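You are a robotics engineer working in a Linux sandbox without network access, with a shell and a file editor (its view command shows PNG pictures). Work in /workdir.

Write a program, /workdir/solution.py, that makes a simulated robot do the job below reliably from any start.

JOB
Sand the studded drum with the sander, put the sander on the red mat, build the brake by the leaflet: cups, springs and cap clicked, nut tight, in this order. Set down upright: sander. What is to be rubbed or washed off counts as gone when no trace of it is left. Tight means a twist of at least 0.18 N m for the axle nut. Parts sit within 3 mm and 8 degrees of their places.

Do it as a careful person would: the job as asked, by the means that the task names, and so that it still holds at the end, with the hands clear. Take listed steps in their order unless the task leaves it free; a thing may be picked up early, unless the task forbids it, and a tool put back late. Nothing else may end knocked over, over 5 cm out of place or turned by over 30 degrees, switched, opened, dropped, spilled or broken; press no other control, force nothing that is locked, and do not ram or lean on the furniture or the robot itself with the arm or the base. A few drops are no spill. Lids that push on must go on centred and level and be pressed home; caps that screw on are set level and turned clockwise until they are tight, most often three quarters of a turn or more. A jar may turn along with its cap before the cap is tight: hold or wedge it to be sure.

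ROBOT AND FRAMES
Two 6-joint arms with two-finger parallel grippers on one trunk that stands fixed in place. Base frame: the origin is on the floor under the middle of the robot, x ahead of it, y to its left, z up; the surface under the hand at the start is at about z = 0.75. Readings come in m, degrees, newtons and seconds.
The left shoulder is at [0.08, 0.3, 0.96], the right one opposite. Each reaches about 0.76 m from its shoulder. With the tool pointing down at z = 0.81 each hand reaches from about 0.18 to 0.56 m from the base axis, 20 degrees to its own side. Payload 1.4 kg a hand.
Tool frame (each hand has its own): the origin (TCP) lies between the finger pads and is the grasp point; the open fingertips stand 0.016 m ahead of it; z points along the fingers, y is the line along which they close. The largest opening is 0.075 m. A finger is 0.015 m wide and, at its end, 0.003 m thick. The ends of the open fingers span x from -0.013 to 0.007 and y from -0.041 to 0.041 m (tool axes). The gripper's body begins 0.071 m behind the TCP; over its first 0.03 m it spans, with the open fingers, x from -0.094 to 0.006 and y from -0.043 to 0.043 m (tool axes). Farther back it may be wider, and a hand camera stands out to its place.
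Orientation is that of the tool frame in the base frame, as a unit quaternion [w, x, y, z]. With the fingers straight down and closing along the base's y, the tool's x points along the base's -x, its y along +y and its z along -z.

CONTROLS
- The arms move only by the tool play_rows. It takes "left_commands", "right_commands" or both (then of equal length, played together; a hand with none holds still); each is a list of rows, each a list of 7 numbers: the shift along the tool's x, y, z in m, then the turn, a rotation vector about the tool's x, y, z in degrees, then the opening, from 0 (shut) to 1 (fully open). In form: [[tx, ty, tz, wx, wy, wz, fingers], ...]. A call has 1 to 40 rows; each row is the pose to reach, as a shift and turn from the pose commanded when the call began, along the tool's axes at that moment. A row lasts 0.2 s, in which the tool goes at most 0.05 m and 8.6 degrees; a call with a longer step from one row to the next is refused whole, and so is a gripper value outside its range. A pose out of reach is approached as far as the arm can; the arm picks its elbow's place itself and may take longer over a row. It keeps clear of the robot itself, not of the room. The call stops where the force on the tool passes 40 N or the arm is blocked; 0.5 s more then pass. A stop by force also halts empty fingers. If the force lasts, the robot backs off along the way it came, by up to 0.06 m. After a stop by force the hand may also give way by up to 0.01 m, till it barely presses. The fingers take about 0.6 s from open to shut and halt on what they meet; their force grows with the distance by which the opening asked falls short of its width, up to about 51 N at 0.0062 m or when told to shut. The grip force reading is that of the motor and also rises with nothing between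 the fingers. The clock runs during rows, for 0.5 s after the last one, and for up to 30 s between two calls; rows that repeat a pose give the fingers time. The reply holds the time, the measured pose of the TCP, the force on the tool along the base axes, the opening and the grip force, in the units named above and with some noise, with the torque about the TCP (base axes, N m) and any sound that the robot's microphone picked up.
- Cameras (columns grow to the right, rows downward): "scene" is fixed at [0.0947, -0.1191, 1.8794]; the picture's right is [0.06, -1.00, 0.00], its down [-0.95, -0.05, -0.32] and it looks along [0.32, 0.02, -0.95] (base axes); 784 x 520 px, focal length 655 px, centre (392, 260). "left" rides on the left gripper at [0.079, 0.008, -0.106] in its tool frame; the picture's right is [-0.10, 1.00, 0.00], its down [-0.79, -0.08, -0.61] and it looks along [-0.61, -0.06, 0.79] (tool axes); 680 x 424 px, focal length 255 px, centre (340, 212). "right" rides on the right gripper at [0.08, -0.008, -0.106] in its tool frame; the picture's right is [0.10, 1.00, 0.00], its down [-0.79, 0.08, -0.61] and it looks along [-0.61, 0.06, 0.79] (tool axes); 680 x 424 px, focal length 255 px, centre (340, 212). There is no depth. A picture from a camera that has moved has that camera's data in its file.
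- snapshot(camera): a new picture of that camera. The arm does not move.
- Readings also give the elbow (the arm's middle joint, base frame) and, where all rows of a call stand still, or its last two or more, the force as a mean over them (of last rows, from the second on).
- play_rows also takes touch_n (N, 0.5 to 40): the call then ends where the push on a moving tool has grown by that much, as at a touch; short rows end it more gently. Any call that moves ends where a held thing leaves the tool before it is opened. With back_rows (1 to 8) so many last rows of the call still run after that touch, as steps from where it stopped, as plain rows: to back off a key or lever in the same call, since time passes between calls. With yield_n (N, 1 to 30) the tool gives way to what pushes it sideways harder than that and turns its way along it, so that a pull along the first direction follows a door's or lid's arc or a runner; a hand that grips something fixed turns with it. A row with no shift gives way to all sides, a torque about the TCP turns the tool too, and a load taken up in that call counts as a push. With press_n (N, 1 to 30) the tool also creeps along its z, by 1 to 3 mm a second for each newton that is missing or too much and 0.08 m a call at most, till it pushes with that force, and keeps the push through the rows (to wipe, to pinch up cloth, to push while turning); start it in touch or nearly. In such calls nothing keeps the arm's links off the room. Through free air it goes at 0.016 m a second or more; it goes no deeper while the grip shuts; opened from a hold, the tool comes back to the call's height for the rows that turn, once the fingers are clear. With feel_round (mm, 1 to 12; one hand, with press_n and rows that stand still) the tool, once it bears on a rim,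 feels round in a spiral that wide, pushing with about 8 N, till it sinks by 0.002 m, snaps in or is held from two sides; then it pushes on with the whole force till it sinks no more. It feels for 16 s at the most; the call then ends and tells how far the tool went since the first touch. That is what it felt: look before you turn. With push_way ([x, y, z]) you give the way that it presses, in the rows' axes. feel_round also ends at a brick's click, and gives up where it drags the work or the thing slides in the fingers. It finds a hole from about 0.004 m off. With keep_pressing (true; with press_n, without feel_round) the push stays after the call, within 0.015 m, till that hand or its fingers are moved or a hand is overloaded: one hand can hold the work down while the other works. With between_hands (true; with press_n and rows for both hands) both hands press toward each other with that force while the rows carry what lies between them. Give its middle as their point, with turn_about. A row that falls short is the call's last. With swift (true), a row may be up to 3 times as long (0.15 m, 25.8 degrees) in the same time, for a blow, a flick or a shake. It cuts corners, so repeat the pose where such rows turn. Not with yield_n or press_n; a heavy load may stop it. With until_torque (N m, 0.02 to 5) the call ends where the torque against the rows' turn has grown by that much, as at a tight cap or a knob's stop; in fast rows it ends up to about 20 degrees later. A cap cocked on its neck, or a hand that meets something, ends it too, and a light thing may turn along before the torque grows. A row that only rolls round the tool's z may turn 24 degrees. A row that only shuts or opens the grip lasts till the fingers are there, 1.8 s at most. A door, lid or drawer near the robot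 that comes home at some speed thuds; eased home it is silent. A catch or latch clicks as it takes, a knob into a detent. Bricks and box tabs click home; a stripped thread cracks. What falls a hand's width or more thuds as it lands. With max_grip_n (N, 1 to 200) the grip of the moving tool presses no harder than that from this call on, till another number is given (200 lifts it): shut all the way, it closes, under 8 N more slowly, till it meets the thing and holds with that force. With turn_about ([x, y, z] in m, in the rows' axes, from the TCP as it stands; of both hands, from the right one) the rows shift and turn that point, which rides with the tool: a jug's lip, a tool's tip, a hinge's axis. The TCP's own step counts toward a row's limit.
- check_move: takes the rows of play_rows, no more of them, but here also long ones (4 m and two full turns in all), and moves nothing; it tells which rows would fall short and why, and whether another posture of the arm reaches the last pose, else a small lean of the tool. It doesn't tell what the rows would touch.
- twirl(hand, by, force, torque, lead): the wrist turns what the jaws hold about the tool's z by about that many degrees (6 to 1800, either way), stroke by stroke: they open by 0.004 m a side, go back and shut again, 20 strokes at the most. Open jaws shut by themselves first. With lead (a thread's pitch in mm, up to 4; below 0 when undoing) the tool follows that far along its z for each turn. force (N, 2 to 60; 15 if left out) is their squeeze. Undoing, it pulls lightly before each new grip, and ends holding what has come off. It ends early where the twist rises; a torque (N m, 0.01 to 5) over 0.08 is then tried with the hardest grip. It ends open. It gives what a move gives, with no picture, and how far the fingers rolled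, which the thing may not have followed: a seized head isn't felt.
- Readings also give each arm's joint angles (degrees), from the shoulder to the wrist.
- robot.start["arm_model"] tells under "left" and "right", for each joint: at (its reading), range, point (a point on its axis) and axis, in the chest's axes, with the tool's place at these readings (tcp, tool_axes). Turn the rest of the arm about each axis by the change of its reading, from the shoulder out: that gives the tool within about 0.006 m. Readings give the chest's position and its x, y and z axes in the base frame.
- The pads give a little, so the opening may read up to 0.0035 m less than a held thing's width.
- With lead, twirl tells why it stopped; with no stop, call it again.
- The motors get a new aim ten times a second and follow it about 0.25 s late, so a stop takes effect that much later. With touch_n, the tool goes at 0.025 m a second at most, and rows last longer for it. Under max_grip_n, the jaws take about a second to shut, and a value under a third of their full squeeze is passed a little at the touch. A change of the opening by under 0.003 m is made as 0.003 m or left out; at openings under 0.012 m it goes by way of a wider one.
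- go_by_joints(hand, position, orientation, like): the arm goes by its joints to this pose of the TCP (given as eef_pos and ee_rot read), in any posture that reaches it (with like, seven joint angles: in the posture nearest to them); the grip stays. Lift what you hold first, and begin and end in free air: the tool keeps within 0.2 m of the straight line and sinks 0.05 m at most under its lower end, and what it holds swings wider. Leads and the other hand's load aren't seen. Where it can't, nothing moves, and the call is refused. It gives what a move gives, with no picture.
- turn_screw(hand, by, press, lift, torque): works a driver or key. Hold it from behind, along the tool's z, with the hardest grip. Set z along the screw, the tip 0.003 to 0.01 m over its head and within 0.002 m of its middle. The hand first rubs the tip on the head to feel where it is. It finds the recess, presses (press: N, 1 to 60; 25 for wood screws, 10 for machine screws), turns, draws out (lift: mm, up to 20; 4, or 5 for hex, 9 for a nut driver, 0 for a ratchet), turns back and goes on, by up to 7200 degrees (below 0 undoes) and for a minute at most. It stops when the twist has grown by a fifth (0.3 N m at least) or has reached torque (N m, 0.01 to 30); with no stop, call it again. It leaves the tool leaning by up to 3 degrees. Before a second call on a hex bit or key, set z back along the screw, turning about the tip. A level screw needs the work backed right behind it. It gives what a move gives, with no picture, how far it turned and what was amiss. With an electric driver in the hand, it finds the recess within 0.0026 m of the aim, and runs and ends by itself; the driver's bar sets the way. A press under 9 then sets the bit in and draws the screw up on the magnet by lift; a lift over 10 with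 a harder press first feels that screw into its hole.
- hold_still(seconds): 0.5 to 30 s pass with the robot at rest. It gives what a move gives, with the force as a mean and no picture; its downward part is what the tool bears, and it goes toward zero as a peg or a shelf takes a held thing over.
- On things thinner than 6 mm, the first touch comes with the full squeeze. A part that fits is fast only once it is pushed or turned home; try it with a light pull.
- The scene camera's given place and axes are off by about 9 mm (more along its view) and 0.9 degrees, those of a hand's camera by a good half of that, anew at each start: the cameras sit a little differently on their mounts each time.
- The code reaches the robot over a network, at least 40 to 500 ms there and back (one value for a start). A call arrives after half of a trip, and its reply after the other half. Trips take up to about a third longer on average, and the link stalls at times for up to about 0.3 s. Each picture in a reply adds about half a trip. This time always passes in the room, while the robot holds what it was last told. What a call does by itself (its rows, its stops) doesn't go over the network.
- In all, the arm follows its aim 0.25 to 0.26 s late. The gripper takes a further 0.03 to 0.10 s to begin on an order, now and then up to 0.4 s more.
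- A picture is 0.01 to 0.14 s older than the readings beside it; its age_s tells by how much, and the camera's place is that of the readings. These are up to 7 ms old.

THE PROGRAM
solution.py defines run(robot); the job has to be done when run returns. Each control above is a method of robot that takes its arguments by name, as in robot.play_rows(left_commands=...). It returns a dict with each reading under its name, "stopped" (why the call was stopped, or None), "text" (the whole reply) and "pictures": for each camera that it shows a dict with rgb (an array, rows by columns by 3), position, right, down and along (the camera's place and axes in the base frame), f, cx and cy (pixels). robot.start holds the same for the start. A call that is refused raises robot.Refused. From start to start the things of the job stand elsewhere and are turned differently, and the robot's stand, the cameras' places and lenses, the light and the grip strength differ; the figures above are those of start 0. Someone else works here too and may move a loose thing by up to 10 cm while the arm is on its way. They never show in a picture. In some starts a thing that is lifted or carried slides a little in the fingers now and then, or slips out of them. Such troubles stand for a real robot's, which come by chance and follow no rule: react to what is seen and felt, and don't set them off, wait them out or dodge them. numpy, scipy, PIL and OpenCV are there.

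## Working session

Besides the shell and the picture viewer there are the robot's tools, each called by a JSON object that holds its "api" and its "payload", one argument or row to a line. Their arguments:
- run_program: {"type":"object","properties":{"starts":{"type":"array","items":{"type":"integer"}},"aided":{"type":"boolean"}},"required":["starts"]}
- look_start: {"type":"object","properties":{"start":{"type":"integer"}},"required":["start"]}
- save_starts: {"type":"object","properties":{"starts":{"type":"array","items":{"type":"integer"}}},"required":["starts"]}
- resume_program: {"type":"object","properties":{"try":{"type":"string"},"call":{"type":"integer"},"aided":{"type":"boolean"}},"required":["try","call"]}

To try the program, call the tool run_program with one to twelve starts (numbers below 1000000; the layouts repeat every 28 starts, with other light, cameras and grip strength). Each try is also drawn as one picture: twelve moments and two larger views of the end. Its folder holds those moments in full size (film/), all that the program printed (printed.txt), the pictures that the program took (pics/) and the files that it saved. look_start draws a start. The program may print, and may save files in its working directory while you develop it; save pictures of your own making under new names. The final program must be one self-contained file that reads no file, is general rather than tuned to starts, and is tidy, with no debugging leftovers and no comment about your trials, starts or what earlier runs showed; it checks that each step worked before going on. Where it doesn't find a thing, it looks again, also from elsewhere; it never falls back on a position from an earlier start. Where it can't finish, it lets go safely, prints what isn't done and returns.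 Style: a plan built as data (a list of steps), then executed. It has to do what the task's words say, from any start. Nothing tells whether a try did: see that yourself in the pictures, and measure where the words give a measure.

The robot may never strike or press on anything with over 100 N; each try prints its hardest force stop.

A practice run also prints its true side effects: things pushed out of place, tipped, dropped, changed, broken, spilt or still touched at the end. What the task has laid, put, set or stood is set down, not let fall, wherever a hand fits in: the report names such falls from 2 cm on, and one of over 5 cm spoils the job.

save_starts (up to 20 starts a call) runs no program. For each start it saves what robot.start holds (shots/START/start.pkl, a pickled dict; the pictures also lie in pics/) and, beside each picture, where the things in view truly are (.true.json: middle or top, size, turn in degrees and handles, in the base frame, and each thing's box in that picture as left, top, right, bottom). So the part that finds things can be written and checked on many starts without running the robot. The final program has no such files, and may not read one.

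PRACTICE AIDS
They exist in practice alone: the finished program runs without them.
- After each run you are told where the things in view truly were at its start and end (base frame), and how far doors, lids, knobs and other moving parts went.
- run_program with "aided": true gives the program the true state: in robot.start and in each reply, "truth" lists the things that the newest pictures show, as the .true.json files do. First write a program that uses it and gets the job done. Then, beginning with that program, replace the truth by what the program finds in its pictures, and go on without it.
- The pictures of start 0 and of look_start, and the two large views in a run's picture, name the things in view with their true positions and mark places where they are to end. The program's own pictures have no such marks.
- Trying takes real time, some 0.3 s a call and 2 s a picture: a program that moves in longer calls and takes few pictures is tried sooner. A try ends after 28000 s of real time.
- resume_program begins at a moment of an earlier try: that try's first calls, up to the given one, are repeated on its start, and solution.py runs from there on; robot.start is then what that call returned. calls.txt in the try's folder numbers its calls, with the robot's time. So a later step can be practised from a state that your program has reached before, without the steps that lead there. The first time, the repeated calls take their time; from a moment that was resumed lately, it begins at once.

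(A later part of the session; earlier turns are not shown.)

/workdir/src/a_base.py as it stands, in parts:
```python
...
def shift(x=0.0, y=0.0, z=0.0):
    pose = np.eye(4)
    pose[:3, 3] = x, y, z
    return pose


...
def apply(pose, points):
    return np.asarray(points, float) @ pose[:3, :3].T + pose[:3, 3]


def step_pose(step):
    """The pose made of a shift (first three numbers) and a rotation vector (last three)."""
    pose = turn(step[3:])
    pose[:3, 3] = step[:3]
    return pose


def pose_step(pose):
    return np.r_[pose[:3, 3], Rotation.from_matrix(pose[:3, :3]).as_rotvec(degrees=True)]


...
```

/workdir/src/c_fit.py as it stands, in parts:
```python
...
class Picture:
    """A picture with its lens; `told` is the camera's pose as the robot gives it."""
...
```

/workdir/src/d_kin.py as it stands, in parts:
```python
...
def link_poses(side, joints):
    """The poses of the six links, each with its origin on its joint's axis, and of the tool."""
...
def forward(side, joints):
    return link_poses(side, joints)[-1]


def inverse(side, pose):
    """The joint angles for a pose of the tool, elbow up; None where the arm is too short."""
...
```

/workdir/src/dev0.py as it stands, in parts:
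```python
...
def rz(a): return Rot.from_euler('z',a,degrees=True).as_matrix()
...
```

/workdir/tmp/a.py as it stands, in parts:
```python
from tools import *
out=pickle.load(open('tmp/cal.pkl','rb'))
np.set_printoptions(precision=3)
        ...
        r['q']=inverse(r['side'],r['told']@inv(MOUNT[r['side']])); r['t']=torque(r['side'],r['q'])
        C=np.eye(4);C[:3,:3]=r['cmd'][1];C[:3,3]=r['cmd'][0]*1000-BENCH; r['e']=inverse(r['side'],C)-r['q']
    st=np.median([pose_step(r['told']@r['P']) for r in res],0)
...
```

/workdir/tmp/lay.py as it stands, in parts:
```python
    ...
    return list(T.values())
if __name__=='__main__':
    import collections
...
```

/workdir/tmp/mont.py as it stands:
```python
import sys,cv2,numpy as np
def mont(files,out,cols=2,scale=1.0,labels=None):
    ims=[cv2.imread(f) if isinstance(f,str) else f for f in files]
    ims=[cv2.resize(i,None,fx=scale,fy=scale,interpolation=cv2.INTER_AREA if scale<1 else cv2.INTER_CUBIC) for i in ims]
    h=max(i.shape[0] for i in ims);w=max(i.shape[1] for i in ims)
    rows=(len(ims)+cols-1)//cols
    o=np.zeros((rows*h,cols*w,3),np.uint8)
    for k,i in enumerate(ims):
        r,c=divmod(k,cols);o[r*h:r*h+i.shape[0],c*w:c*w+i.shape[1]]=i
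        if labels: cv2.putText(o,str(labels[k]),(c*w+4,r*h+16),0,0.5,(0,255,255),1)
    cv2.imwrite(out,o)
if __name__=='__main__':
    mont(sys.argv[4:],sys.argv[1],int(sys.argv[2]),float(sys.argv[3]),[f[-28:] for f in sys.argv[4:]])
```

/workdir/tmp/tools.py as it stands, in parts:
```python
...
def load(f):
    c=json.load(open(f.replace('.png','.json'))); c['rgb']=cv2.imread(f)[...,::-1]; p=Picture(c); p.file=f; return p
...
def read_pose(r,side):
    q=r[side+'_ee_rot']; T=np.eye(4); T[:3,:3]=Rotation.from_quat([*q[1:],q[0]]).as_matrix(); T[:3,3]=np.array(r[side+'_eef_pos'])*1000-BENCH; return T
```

```bash
cd /workdir; python3 - <<'E'
import sys; sys.path.insert(0,'tmp')
from tools import *
np.set_printoptions(precision=3)
for side in SIDES:
    m=[]
    for s in range(40):
        d=pickle.load(open(f'shots/{s}/start.pkl','rb')); m.append(pose_step(inv(read_pose(d,side))@Picture(d['pictures'][side]).told))
    print(side,np.mean(m,0),np.std(m,0))
E
sed -i "s/r\['e'\]=inverse(r\['side'\],C)-r\['q'\]/r['e']=(inverse(r['side'],C) if inverse(r['side'],C) is not None else r['q'])-r['q']/" tmp/a.py; export OMP_NUM_THREADS=1; time python3 tmp/a.py
```

```text
left [  79.652    7.668 -105.473  -28.45   -31.365   91.769] [0.936 0.769 0.312 0.069 0.063 0.063]
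right [  79.604   -7.648 -106.049  -30.575  -27.711   81.091] [0.667 0.571 0.348 0.07  0.076 0.051]
left [  79.543    8.188 -105.439  -28.441  -31.365   91.755] [0.58  0.642 0.399 0.074 0.074 0.053]
right [  79.938   -7.802 -106.363  -30.57   -27.713   81.102] [0.355 0.532 0.279 0.075 0.07  0.059]
0 off [0.74 1.14 0.99 0.22 0.32 0.33] [0.62 0.94 0.72 0.17 0.25 0.2 ] [545.16  26.31   1.2   -2.47]
0 off+flex [0.97 1.91 1.07 0.55 0.96 0.45] [0.95 1.93 1.09 0.57 0.83 0.25] [552.42   9.49  -0.59  -0.36]
     [ 0.83  0.11 -0.71  0.2   0.57 -1.58] [ 0.91  1.67 -0.56  0.75  2.21  0.29] [ 0.   -0.07 -0.31  1.5  -0.65 -0.01]
     [ 0.16 -3.42 -7.29  1.6   1.72 -3.25] [-1.58 -4.45  1.24 -2.72 -1.01 -4.28] [ 0.    0.19  0.3   0.56  3.78 -0.04]
0 off+flex+sign [1.61 3.21 2.21 0.86 1.07 0.52] [1.25 3.07 1.3  0.84 1.25 0.32] [551.21   7.54  -1.71  -0.09]
     [ 0.62  0.08 -0.1   0.33  0.25 -1.04] [ 0.91  0.76 -0.1   0.29  1.96 -0.23] [ 0.   -0.08 -0.32  1.44 -0.   -0.01] [-0.    0.74 -0.1   0.28  0.02 -0.14]
     [-0.05 -1.07 -1.81  1.78  1.23 -2.92] [-0.47 -1.58  0.33 -0.95  0.07 -3.45] [ 0.   -0.01  0.49 -0.29  0.3  -0.01] [-0.   -1.55  0.32 -0.92  0.66 -0.18]
0 off+flex+lash [2.02 2.32 2.51 0.63 1.   0.5 ] [1.47 2.04 0.89 0.62 0.84 0.33] [551.7    8.37  -1.15  -0.21]
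3 off [0.87 1.16 1.02 0.62 0.53 0.18] [0.82 1.12 0.93 0.16 0.11 0.14] [495.52 226.66   1.33   1.82]
3 off+flex [2.56 1.98 1.66 1.06 2.21 0.36] [3.02 1.77 1.33 1.21 3.01 0.4 ] [498.79 218.15  -1.97  -0.02]
     [-0.03  0.03  0.03 -0.05 -0.15 -0.15] [ 0.06  0.02  0.01  0.09 -0.16  0.09] [-0.   -0.04  0.08  0.07 -0.02  0.  ]
     [ 0.01  0.02 -0.01 -0.02  0.01 -0.15] [ 0.07 -0.06 -0.02 -0.04  0.1  -0.11] [ 0.   -0.04 -0.09 -0.04  0.03 -0.  ]
3 off+flex+sign [2.38 1.86 1.63 1.03 2.05 0.36] [2.43 2.06 1.23 1.19 2.79 0.42] [498.79 218.14  -1.95  -0.03]
     [-0.03  0.04  0.04 -0.03 -0.17 -0.21] [ 0.02  0.04 -0.    0.12 -0.18  0.13] [-0.   -0.04  0.04  0.1  -0.02  0.  ] [-0.    0.04 -0.    0.12 -0.11  0.02]
     [ 0.02  0.03 -0.01 -0.04  0.02 -0.23] [ 0.16 -0.09 -0.01 -0.05  0.12 -0.16] [ 0.   -0.04 -0.06 -0.05  0.04 -0.  ] [-0.   -0.09 -0.01 -0.05  0.2  -0.02]
3 off+flex+lash [2.05 1.72 1.41 0.85 1.28 0.3 ] [1.52 1.5  1.13 0.67 1.54 0.35] [498.74 218.19  -1.43  -0.11]
20 off [1.03 0.95 0.73 0.18 0.18 0.28] [1.   1.04 0.67 0.17 0.13 0.19] [494.59 -67.94   1.68   3.19]
20 off+flex [1.06 1.27 1.62 0.54 0.45 0.33] [1.02 0.95 1.03 0.37 0.29 0.3 ] [498.19 -86.49  -0.31  -0.27]
     [-1.09 -0.34  1.86  0.36 -1.46  1.14] [-0.26  4.18 -0.5   1.87  0.64  0.19] [ 0.   -0.28 -0.24  0.72 -1.48 -0.02]
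     [-0.28  1.41 -0.97 -0.71  0.01 -0.01] [-0.34 -1.13  0.22 -0.37  0.89 -0.63] [-0.    0.08 -0.01  0.49  1.35 -0.03]
20 off+flex+sign [1.09 1.3  0.79 0.35 0.37 0.33] [1.   1.11 0.67 0.29 0.25 0.28] [498.28 -85.75  -0.2   -1.2 ]
     [-1.49 -0.02  0.38  0.28 -1.24  1.38] [-0.16  1.79 -1.11  1.2   0.74  0.31] [ 0.   -0.14 -0.05  0.73 -0.9   0.  ] [ 0.    1.54 -0.86  0.98 -0.1  -0.04]
     [-0.37  1.85 -0.9  -0.62 -0.02  0.03] [-0.24 -0.49  0.15 -0.32  0.89 -0.68] [-0.    0.06  0.    0.41  1.18 -0.01] [ 0.   -0.37  0.11 -0.25 -0.   -0.22]
20 off+flex+lash [2.04 2.27 2.8  1.27 0.35 0.64] [1.99 2.34 2.19 1.02 0.39 0.64] [498.89 -88.71   0.07  -0.05]
11 off [2.5  2.89 2.78 0.33 0.3  0.55] [1.16 1.95 2.59 0.31 0.35 0.24] [502.37  19.76   0.17  -1.03]
11 off+flex [2.09 2.36 1.36 0.36 0.59 0.64] [1.18 1.5  1.51 0.36 0.62 0.28] [500.81  19.55  -0.02  -0.8 ]
     [-0.7  -0.64 -4.37  0.42  0.57  0.04] [ 0.31 -4.07  0.42 -2.58  0.17  1.71] [0.   0.27 0.16 1.52 2.24 0.02]
     [ 1.3  -0.66 -5.46  0.04 -0.44 -0.31] [ 1.17 -6.23  1.48 -3.74  1.26  2.36] [ 0.    0.38  0.12  1.7   2.64 -0.05]
11 off+flex+sign [1.29 1.15 0.85 0.32 0.3  0.54] [0.78 1.08 0.85 0.33 0.27 0.26] [502.76  20.49  -0.05  -2.38]
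     [-0.39 -1.09 -6.61 -0.06  0.52 -0.06] [ 0.08 -1.14  0.31 -1.17  0.16  1.36] [0.   0.14 0.   0.75 1.78 0.01] [ 0.   -0.81  0.2  -0.86  0.01  0.32]
     [  1.48   0.38 -10.28  -0.51  -0.2   -0.46] [ 1.06 -2.72  2.06 -2.47  1.32  2.13] [ 0.    0.34 -0.31  1.45  2.47 -0.02] [ 0.   -2.37  1.7  -2.1   0.08 -0.42]
11 off+flex+lash [4.23 5.37 1.94 0.4  0.45 0.52] [3.1  2.55 2.04 0.43 0.46 0.18] [499.01  18.98   0.03  -0.68]
real	1m14.533s
user	1m14.451s
sys	0m0.044s
```

```bash
cd /workdir; cat > tmp/calfit.py <<'E'
from tools import *
out=pickle.load(open('tmp/cal.pkl','rb'))
def torque(side,q):
    Ls=link_poses(side,q); s=SIDES[side]
    ax=[-s*Ls[0][:3,2],Ls[1][:3,1],Ls[2][:3,1],Ls[3][:3,1],-s*Ls[4][:3,0],-s*Ls[5][:3,0]*0-s*Ls[5][:3,2]]
    ms=[(1,1.2,[0,0,132]),(2,0.8,[0,0,130]),(3,0.4,[-20,0,50]),(4,0.4,[0,0,20]),(5,0.7,[10,0,80])]
    t=np.zeros(6)
    for j in range(6):
        for k,m,c in ms:
            if k>=j: t[j]+=ax[j]@np.cross(apply(Ls[k],c)-Ls[j][:3,3],[0,0,-9.81*m])/1000
    return t
def prep(s):
    d=pickle.load(open(f'shots/{s}/start.pkl','rb')); M={side:inv(read_pose(d,side))@Picture(d['pictures'][side]).told for side in SIDES}
    res=[r for r in out[s] if r['score']>.52]
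    for r in res:
        r['M']=M[r['side']]; r['q']=inverse(r['side'],r['told']@inv(r['M'])); r['t']=torque(r['side'],r['q'])
        C=np.eye(4);C[:3,:3]=r['cmd'][1];C[:3,3]=r['cmd'][0]*1000-BENCH; qc=inverse(r['side'],C); r['e']=(qc if qc is not None else r['q'])-r['q']
    return res
def solve(res,feats,sigs):
    st=np.median([pose_step(r['told']@r['P']) for r in res],0); nf=len(sigs); n=6+6*nf
    F=[np.array(feats(r)) for r in res]
    x=np.zeros(4+2*n); sig=np.r_[50,50,10,3,np.tile(np.r_[[3.5]*3,[.4]*3,np.repeat(sigs,6)],2)]
    def err(r,f,g,m,dq):
        T=shift(st[0]+g[0],st[1]+g[1],g[3])@rz(st[5]+g[2])
        cam=forward(r['side'],r['q']+dq)@r['M']@step_pose(m)
        return pose_step(shift(0,0,-60)@inv(r['P'])@inv(cam)@T@shift(0,0,60))
    S=np.array([.6,.6,.6,.25,.25,.25])
    for it in range(6):
        H=np.diag(sig**-2.); b=-x/sig**2; E=[]
        for r,f in zip(res,F):
            o=4+n*(r['side']=='right'); y=x[o:o+n]; v=np.r_[x[:4],y[:6],(y[6:].reshape(nf,6)*f).sum(0)]
            fn=lambda v:err(r,f,v[:4],v[4:10],v[10:])
            e=fn(v); J0=np.array([(fn(v+d*1e-3)-e)/1e-3 for d in np.eye(16)]).T
            J=np.zeros((6,len(x))); J[:,:4]=J0[:,:4]; J[:,o:o+6]=J0[:,4:10]; J[:,o+6:o+n]=np.concatenate([J0[:,10:]*k for k in f],1)
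            w=1/S**2/(1+((e/S)**2).sum()/20 if it>1 else 1); H+=J.T@(J*w[:,None]); b-=J.T@(w*e); E.append(e)
        x+=np.linalg.solve(H,b)
    return x,np.array(E),st
if __name__=='__main__':
  for s in out:
    res=prep(s); one=np.ones(6)
    for name,feats,sigs in [('off',lambda r:[one],[3]),('flex',lambda r:[one,r['t']],[3,1]),('flex+sign',lambda r:[one,r['t'],np.tanh(r['t']/.05)],[3,1,1]),('flex+lash',lambda r:[one,r['t'],np.tanh(r['e']/.3)],[3,1,1]),('flex+gain',lambda r:[one,r['t'],np.radians(r['q']-[0,30,90,40,90,0])],[3,1,2])]:
        x,E,st=solve(res,feats,sigs); print(s,name,np.sqrt((E**2).mean(0)),np.median(abs(E),0)*1.48,x[:4]+[st[0],st[1],st[5],0])
        if name in('flex+lash','flex+gain'):
            for y in x[4:].reshape(2,-1,6): print('    ',*y.round(1))
E
export OMP_NUM_THREADS=1; time python3 tmp/calfit.py
```

```text
0 off [0.74 1.05 0.98 0.21 0.3  0.33] [0.64 1.11 0.85 0.16 0.27 0.21] [545.7   26.36   1.27  -2.09]
0 flex [0.75 1.04 0.96 0.19 0.29 0.33] [0.62 1.03 0.75 0.16 0.27 0.2 ] [545.63  24.9    1.13  -0.54]
0 flex+sign [0.73 1.04 0.96 0.19 0.29 0.32] [0.63 1.08 0.76 0.15 0.25 0.19] [545.35  24.95   1.17  -0.53]
0 flex+lash [0.69 0.67 0.79 0.21 0.29 0.32] [0.62 0.61 0.77 0.16 0.22 0.17] [545.58  25.     1.06  -0.19]
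     [ 2.   3.1 -7.6 -0.3 -0.  -0.2] [-0.1 -0.1  0.6  1.   2.2  2.3] [ 0.   0.  -0.1  0.3  0.1 -0.1] [-0.2 -0.1 -0.   0.  -0.  -0.1]
     [  5.4  -3.4 -15.    0.3  -0.2  -0.5] [ 0.8 -0.5 -0.6 -2.1 -0.2 -7.1] [ 0.   0.   0.2 -0.  -0.2 -0.1] [-0.2 -0.  -0.  -0.  -0.1  0. ]
0 flex+gain [0.57 0.98 0.75 0.16 0.26 0.31] [0.47 0.95 0.53 0.15 0.21 0.19] [548.22  25.26   1.18  -2.26]
     [ 2.1  0.7 -4.7 -0.1 -0.1 -0.2] [-0.6  0.7 -2.2  1.3  2.3  2.3] [ 0.  -0.   0.4  0.3 -0.8  0.2] [0.8 2.  1.6 1.2 0.2 0. ]
     [  4.6  -5.6 -11.4   0.3  -0.1  -0.4] [ 0.5 -0.4 -0.8 -1.3 -0.2 -7.3] [ 0.   0.   0.2 -0.7 -0.1  0.3] [0.4 1.6 1.5 0.6 0.1 0.2]
3 off [0.86 1.15 0.99 0.62 0.53 0.18] [0.8  1.05 0.86 0.15 0.11 0.15] [494.33 227.75   1.42   3.09]
3 flex [0.83 1.14 0.95 0.62 0.54 0.17] [0.78 1.   0.84 0.13 0.12 0.12] [494.44 224.12   1.02   2.91]
3 flex+sign [0.83 1.14 0.96 0.62 0.54 0.17] [0.77 0.93 0.89 0.11 0.12 0.12] [494.3  224.19   1.03   3.  ]
3 flex+lash [0.66 0.91 0.84 0.63 0.55 0.16] [0.68 0.71 0.76 0.14 0.14 0.13] [494.84 221.91   0.88   2.17]
     [-3.3  6.8  1.8  0.8  0.1  0.1] [-0.7 -0.1 -0.9  1.7 -0.4  2.5] [0.  0.  0.  0.4 0.6 0.1] [-0.   0.   0.1  0.1  0.1 -0. ]
     [ 1.2  8.2 -2.1  0.  -0.2 -0.3] [ 0.4 -0.6  1.7 -1.3 -0.  -3.5] [ 0.   0.  -0.2 -0.1  1.1 -0. ] [-0.2 -0.1  0.   0.  -0.  -0. ]
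3 flex+gain [0.66 1.   0.55 0.62 0.55 0.17] [0.43 0.95 0.4  0.14 0.14 0.15] [497.32 222.92   0.82  -0.11]
     [-3.   4.8  4.4  0.9  0.   0.1] [-1.  -0.8 -2.1  1.9 -0.4  2.2] [ 0.   0.2  0.1  0.4 -0.5  0.3] [ 0.3  0.2  1.6  1.2 -0.2  0.1]
     [ 0.6  4.7  4.2 -0.1 -0.2 -0.2] [-0.9 -0.8 -0.4 -0.6  0.2 -3.5] [ 0.   0.   0.3 -0.3 -0.6  0.4] [ 1.5  1.6  1.2  0.7 -0.2  0.4]
20 off [1.01 0.94 0.73 0.18 0.18 0.27] [1.02 1.03 0.67 0.2  0.15 0.19] [494.76 -68.23   1.56   2.78]
20 flex [0.94 0.89 0.72 0.2  0.18 0.27] [0.81 0.98 0.63 0.24 0.18 0.19] [497.64 -62.91   2.02   1.1 ]
20 flex+sign [0.93 0.84 0.71 0.21 0.19 0.25] [0.67 0.97 0.67 0.24 0.17 0.17] [497.76 -62.25   2.1    1.26]
20 flex+lash [0.72 0.62 0.59 0.19 0.18 0.24] [0.66 0.59 0.52 0.22 0.16 0.16] [497.54 -63.11   1.99   1.93]
     [-7.   0.1 -3.4 -0.3  0.   0.3] [-1.9 -0.4  0.5  2.7  0.6 -1. ] [ 0.   0.   0.   0.1  0.5 -0.1] [-0.2 -0.1  0.   0.   0.   0. ]
     [-0.2  4.7 -0.3 -0.3  0.   0. ] [ 2.   1.6 -1.8 -0.1  0.9 -0.7] [ 0.  -0.1  0.   0.  -0.2 -0.4] [-0.2  0.   0.  -0.  -0.   0. ]
20 flex+gain [0.71 0.87 0.48 0.17 0.2  0.23] [0.54 0.97 0.38 0.18 0.21 0.21] [499.29 -62.23   2.04  -0.88]
     [-6.9 -2.3 -0.4 -0.1 -0.1  0.2] [-2.8 -0.3  0.4  2.6  0.6 -1.2] [ 0.   0.   0.1  0.2 -0.2  0.5] [1.  1.6 1.4 1.2 0.2 0.1]
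     [-0.5  2.4  1.7 -0.3  0.   0. ] [ 1.9  1.1 -2.9  0.1  0.8 -0.8] [0.  0.1 0.1 0.  0.6 0.2] [0.1 0.2 1.2 0.7 0.6 0.3]
11 off [0.83 0.82 0.79 0.24 0.18 0.54] [0.63 0.77 0.88 0.15 0.16 0.19] [511.9   27.23   0.84  -2.54]
11 flex [0.8  0.8  0.69 0.24 0.18 0.54] [0.75 0.71 0.69 0.14 0.16 0.21] [510.91  28.97   0.98  -0.42]
11 flex+sign [0.79 0.8  0.7  0.23 0.18 0.53] [0.7  0.74 0.68 0.14 0.17 0.19] [510.83  29.28   1.01  -0.44]
11 flex+lash [0.72 0.67 0.6  0.23 0.18 0.53] [0.54 0.52 0.49 0.14 0.17 0.19] [511.02  28.54   0.92   0.17]
     [ 0.7  2.8 -8.8  0.3  0.2  0.1] [-1.1 -1.  -1.  -2.1  0.2  1.5] [0.  0.1 0.2 0.3 0.  0.2] [-0.2  0.   0.1  0.1 -0.  -0.1]
     [ -0.1   6.9 -13.5  -0.   -0.1  -0. ] [ 1.2  0.1 -0.  -4.2  1.2  1.1] [ 0.   0.  -0.1  0.2 -0.4 -0.2] [-0.1 -0.   0.1  0.1 -0.   0. ]
11 flex+gain [0.58 0.67 0.39 0.23 0.17 0.53] [0.48 0.53 0.33 0.16 0.18 0.17] [513.63  28.88   0.97  -3.06]
     [ 0.7  0.3 -5.6  0.3  0.2  0.1] [-1.7 -1.3 -0.8 -2.4  0.1  1.3] [ 0.   0.2  0.1  0.6 -0.7  0.2] [ 0.6  0.7  1.3  1.1 -0.1 -0. ]
     [-0.6  3.8 -9.3  0.1 -0.1 -0. ] [ 0.4  0.1 -1.2 -3.7  1.2  1. ] [ 0.   0.   0.1 -0.2 -0.1  0.2] [0.9 1.2 1.5 0.8 0.6 0.3]
real	0m16.123s
user	0m15.953s
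sys	0m0.090s
```

```bash
cd /workdir; ls; ls src tmp runs; wc -l src/*.py tmp/*.py
```

```text
pics
runs
shots
solution.py
src
start0
tmp
runs:
002_start1
004_start0
005_start0
006_start0
007_start0
007_start11
007_start20
007_start3

src:
a_base.py
b_shape.py
c_fit.py
d_kin.py
dev0.py
dev1.py

tmp:
a.py
ba.py
cal.pkl
calfit.py
lay.py
m1.png
mont.py
plate.pkl
plate.py
rect.py
run1.py
tools.py
  102 src/a_base.py
   95 src/b_shape.py
  184 src/c_fit.py
   46 src/d_kin.py
   41 src/dev0.py
   25 src/dev1.py
   35 tmp/a.py
   30 tmp/ba.py
   44 tmp/calfit.py
   16 tmp/lay.py
   13 tmp/mont.py
   10 tmp/plate.py
   10 tmp/rect.py
   32 tmp/run1.py
   37 tmp/tools.py
  720 total
```

```bash
cd /workdir; cat src/a_base.py src/b_shape.py src/d_kin.py
```

```text
import itertools
from dataclasses import dataclass, field

import cv2
import numpy as np
from scipy import ndimage
from scipy.optimize import least_squares, linear_sum_assignment
from scipy.spatial import Delaunay
from scipy.spatial.transform import Rotation

# ---------------------------------------------------------------------------------------------
# Poses. Lengths are in mm, angles in degrees; z = 0 is the bench top.
# ---------------------------------------------------------------------------------------------

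BENCH = np.array([0.0, 0.0, 750.0])
UP = np.array([0.0, 0.0, 1.0])


def unit(v):
    v = np.asarray(v, float)
    return v / np.maximum(np.linalg.norm(v, axis=-1, keepdims=True), 1e-12)


def shift(x=0.0, y=0.0, z=0.0):
    pose = np.eye(4)
    pose[:3, 3] = x, y, z
    return pose


def turn(rotvec):
    pose = np.eye(4)
    pose[:3, :3] = Rotation.from_rotvec(rotvec, degrees=True).as_matrix()
    return pose


def _axis_turn(i, j, angle):
    pose = np.eye(4)
    pose[i, i] = pose[j, j] = np.cos(np.radians(angle))
    pose[j, i] = np.sin(np.radians(angle))
    pose[i, j] = -pose[j, i]
    return pose


def rx(angle):
    return _axis_turn(1, 2, angle)


def ry(angle):
    return _axis_turn(2, 0, angle)


def rz(angle):
    return _axis_turn(0, 1, angle)


def inv(pose):
    out = np.eye(4)
    out[:3, :3] = pose[:3, :3].T
    out[:3, 3] = -pose[:3, :3].T @ pose[:3, 3]
    return out


def apply(pose, points):
    return np.asarray(points, float) @ pose[:3, :3].T + pose[:3, 3]


def step_pose(step):
    """The pose made of a shift (first three numbers) and a rotation vector (last three)."""
    pose = turn(step[3:])
    pose[:3, 3] = step[:3]
    return pose


def pose_step(pose):
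    return np.r_[pose[:3, 3], Rotation.from_matrix(pose[:3, :3]).as_rotvec(degrees=True)]


def heading(v):
    return float(np.degrees(np.arctan2(v[1], v[0])))


def wrap(angle, period=360.0):
    return (angle + period / 2) % period - period / 2


def lean(pose):
    """The angle between a pose's z and the vertical."""
    return float(np.degrees(np.arccos(np.clip(pose[2, 2], -1, 1))))


def arc(radius, first, last, count, centre=(0.0, 0.0)):
    angles = np.radians(np.linspace(first, last, count))
    return np.c_[np.cos(angles), np.sin(angles)] * radius + centre


def ring(radius, count=16, centre=(0.0, 0.0)):
    return arc(radius, 0, 360, count + 1, centre)[:-1]


def box(x0, x1, y0, y1):
    return np.array([[x0, y0], [x1, y0], [x1, y1], [x0, y1]], float)


# ---------------------------------------------------------------------------------------------
# Shapes: triangles that hide things, and sampled edges that can be matched to a picture.
# ---------------------------------------------------------------------------------------------


GREY = (-0.8, -0.4, 1.2)
BLACK = (-0.8, -0.4, 0.8)
OLIVE = (-1.8, 2.1, -0.2)
GOLD = (-0.8, 1.8, -1.0)
RED = (0.7, -0.9, 0.1)
PALE = (0.3, 0.3, -0.1)


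@dataclass
class Shape:
    faces: np.ndarray     # triangles
    points: np.ndarray    # samples on the edges
    tangents: np.ndarray
    normals: np.ndarray   # of the two faces that meet at each sample
    marks: np.ndarray     # matched 0: never, 1: as an outline, 2: also as a crease, 3: as the edge of a bright top
    cues: np.ndarray      # the mix of red, green and blue that is higher inside the outline

    def __add__(self, other):
        return Shape(*(np.concatenate(pair) for pair in zip(vars(self).values(), vars(other).values())))

    def placed(self, pose):
        spin = pose[:3, :3].T
        return Shape(apply(pose, self.faces), apply(pose, self.points), self.tangents @ spin,
                     self.normals @ spin, self.marks, self.cues)

    def edges(self, eye):
        """Which samples are on an edge that shows from the eye, if nothing hides them."""
        facing = np.einsum("nkj,nj->nk", self.normals, eye - self.points) > 0
        return np.flatnonzero(np.where(self.marks >= 2, facing.any(1), facing[:, 0] != facing[:, 1]))


def build_shape(faces, edges, cue, spacing):
    """edges: rows of (start, end, normal, normal, mark)."""
    points, tangents, normals, marks = [], [], [], []
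    for start, end, first, second, mark in edges:
        if mark:
            count = max(1, round(np.linalg.norm(end - start) / spacing))
            points.append(start + np.outer((np.arange(count) + 0.5) / count, end - start))
            tangents += [end - start] * count
            normals += [[first, second]] * count
            marks += [mark] * count
    return Shape(np.array(faces, float).reshape(-1, 3, 3), np.concatenate(points), unit(tangents),
                 np.array(normals, float), np.array(marks), np.tile(cue, (len(marks), 1)))


def lathe(profile, cue, count=48, spacing=2.0):
    """A turned body. profile: (radius, height, mark) with the material on the left of the way."""
    plan = np.array([p[:2] for p in profile], float)
    marks = [p[2] for p in profile]
    along = unit(np.diff(plan, axis=0))
    outward = np.c_[along[:, 1], -along[:, 0]]

    def spun(rows, angles):
        return np.stack(np.broadcast_arrays(np.outer(rows[:, 0], np.cos(angles)),
                                            np.outer(rows[:, 0], np.sin(angles)), rows[:, 1:]), -1)

    angles = np.linspace(0, 2 * np.pi, count + 1)
    grid = spun(plan, angles)
    normal = spun(outward, angles + np.pi / count)
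    edges = []
    for i, j in itertools.product(range(len(plan)), range(count)):
        if plan[i, 0] > 0:
            edges.append((grid[i, j], grid[i, j + 1], normal[max(i - 1, 0), j],
                          normal[min(i, len(along) - 1), j], marks[i]))
        if i < len(along) and along[i, 1] > 0.3 and abs(plan[i + 1, 1] - plan[i, 1]) > 1.5:
            edges.append((grid[i, j], grid[i + 1, j], normal[i, j - 1 if j else count - 1], normal[i, j], 1))
    coarse = grid[:, ::count // (12 if plan[:, 0].max() < 15 else 24)]
    a, b, c, d = coarse[:-1, :-1], coarse[:-1, 1:], coarse[1:, 1:], coarse[1:, :-1]
    return build_shape(np.stack([np.stack([a, b, c], -2), np.stack([a, c, d], -2)]), edges, cue, spacing)


def prism(outline, low, high, cue, holes=(), marks=(2, 2), spacing=2.0):
    """An upright prism over a counter-clockwise outline; marks: of its lower and upper edges."""
    outline = np.asarray(outline, float)
    faces, edges = [], []
    for loop in [outline] + [np.asarray(hole, float)[::-1] for hole in holes]:
        below, above = (np.c_[loop, np.full(len(loop), z)] for z in (low, high))
        sides = np.cross(unit(np.roll(below, -1, 0) - below), UP)
        for j in range(len(loop)):
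            k = (j + 1) % len(loop)
            sharp = sides[j] @ sides[j - 1] < 0.7
            edges += [(below[j], below[k], sides[j], -UP, marks[0]), (above[j], above[k], sides[j], UP, marks[1]),
                      (below[j], above[j], sides[j], sides[j - 1], (2 if sharp else 1) * (high - low > 4))]
            faces += [[below[j], below[k], above[k]], [below[j], above[k], above[j]]]
    for corners in outline[Delaunay(outline).simplices]:
        if cv2.pointPolygonTest(outline.astype(np.float32), tuple(corners.mean(0)), False) > 0:
            faces += [np.c_[corners, np.full(3, high)], np.c_[corners[::-1], np.full(3, low)]]
    return build_shape(faces, edges, cue, spacing)


# ---------------------------------------------------------------------------------------------
# The arms' kinematics. Joints: base, shoulder, elbow, wrist pitch, wrist swing, roll.
# ---------------------------------------------------------------------------------------------

SIDES = {"left": 1, "right": -1}
UPPER_ARM, FOREARM, FOREARM_BEND, WRIST = 264.0, 252.3, 13.78, 74.0
TCP_FROM_WRIST = np.array([44.0, 0.0, 166.4])


def shoulder(side):
    return np.array([60.0, 300.0 * SIDES[side], 210.0])


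def link_poses(side, joints):
    """The poses of the six links, each with its origin on its joint's axis, and of the tool."""
    s = SIDES[side]
    steps = (shift(*shoulder(side)) @ rz(-s * joints[0]), shift(20) @ ry(joints[1]),
             shift(z=UPPER_ARM) @ ry(joints[2] - FOREARM_BEND), shift(z=FOREARM) @ ry(joints[3] + FOREARM_BEND),
             shift(z=WRIST) @ rx(s * (90 - joints[4])), rz(-s * joints[5]), shift(*TCP_FROM_WRIST))
    return list(itertools.accumulate(steps, np.matmul))


def forward(side, joints):
    return link_poses(side, joints)[-1]


def inverse(side, pose):
    """The joint angles for a pose of the tool, elbow up; None where the arm is too short."""
    s = SIDES[side]
    wrist = apply(pose, -TCP_FROM_WRIST) - shoulder(side)
    base = heading(wrist)
    local = rz(-base) @ pose
    pitch = heading(local[[2, 0], 2]) % 360
    local = ry(-pitch) @ local
    swing = heading([local[2, 2], -local[1, 2]])
    roll = heading((rx(-swing) @ local)[:2, 0])
    out = np.hypot(*wrist[:2]) - 20 - WRIST * np.sin(np.radians(pitch))
    up = wrist[2] - WRIST * np.cos(np.radians(pitch))
    cosine = (out ** 2 + up ** 2 - UPPER_ARM ** 2 - FOREARM ** 2) / (2 * UPPER_ARM * FOREARM)
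    if abs(cosine) > 1:
        return None
    upper = heading([up, out]) - heading([UPPER_ARM + FOREARM * cosine, FOREARM * np.sqrt(1 - cosine ** 2)])
    elbow = np.degrees(np.arccos(cosine)) + FOREARM_BEND
    return np.array([-s * base, upper, elbow, pitch - upper - elbow, 90 - s * swing, -s * roll])
```

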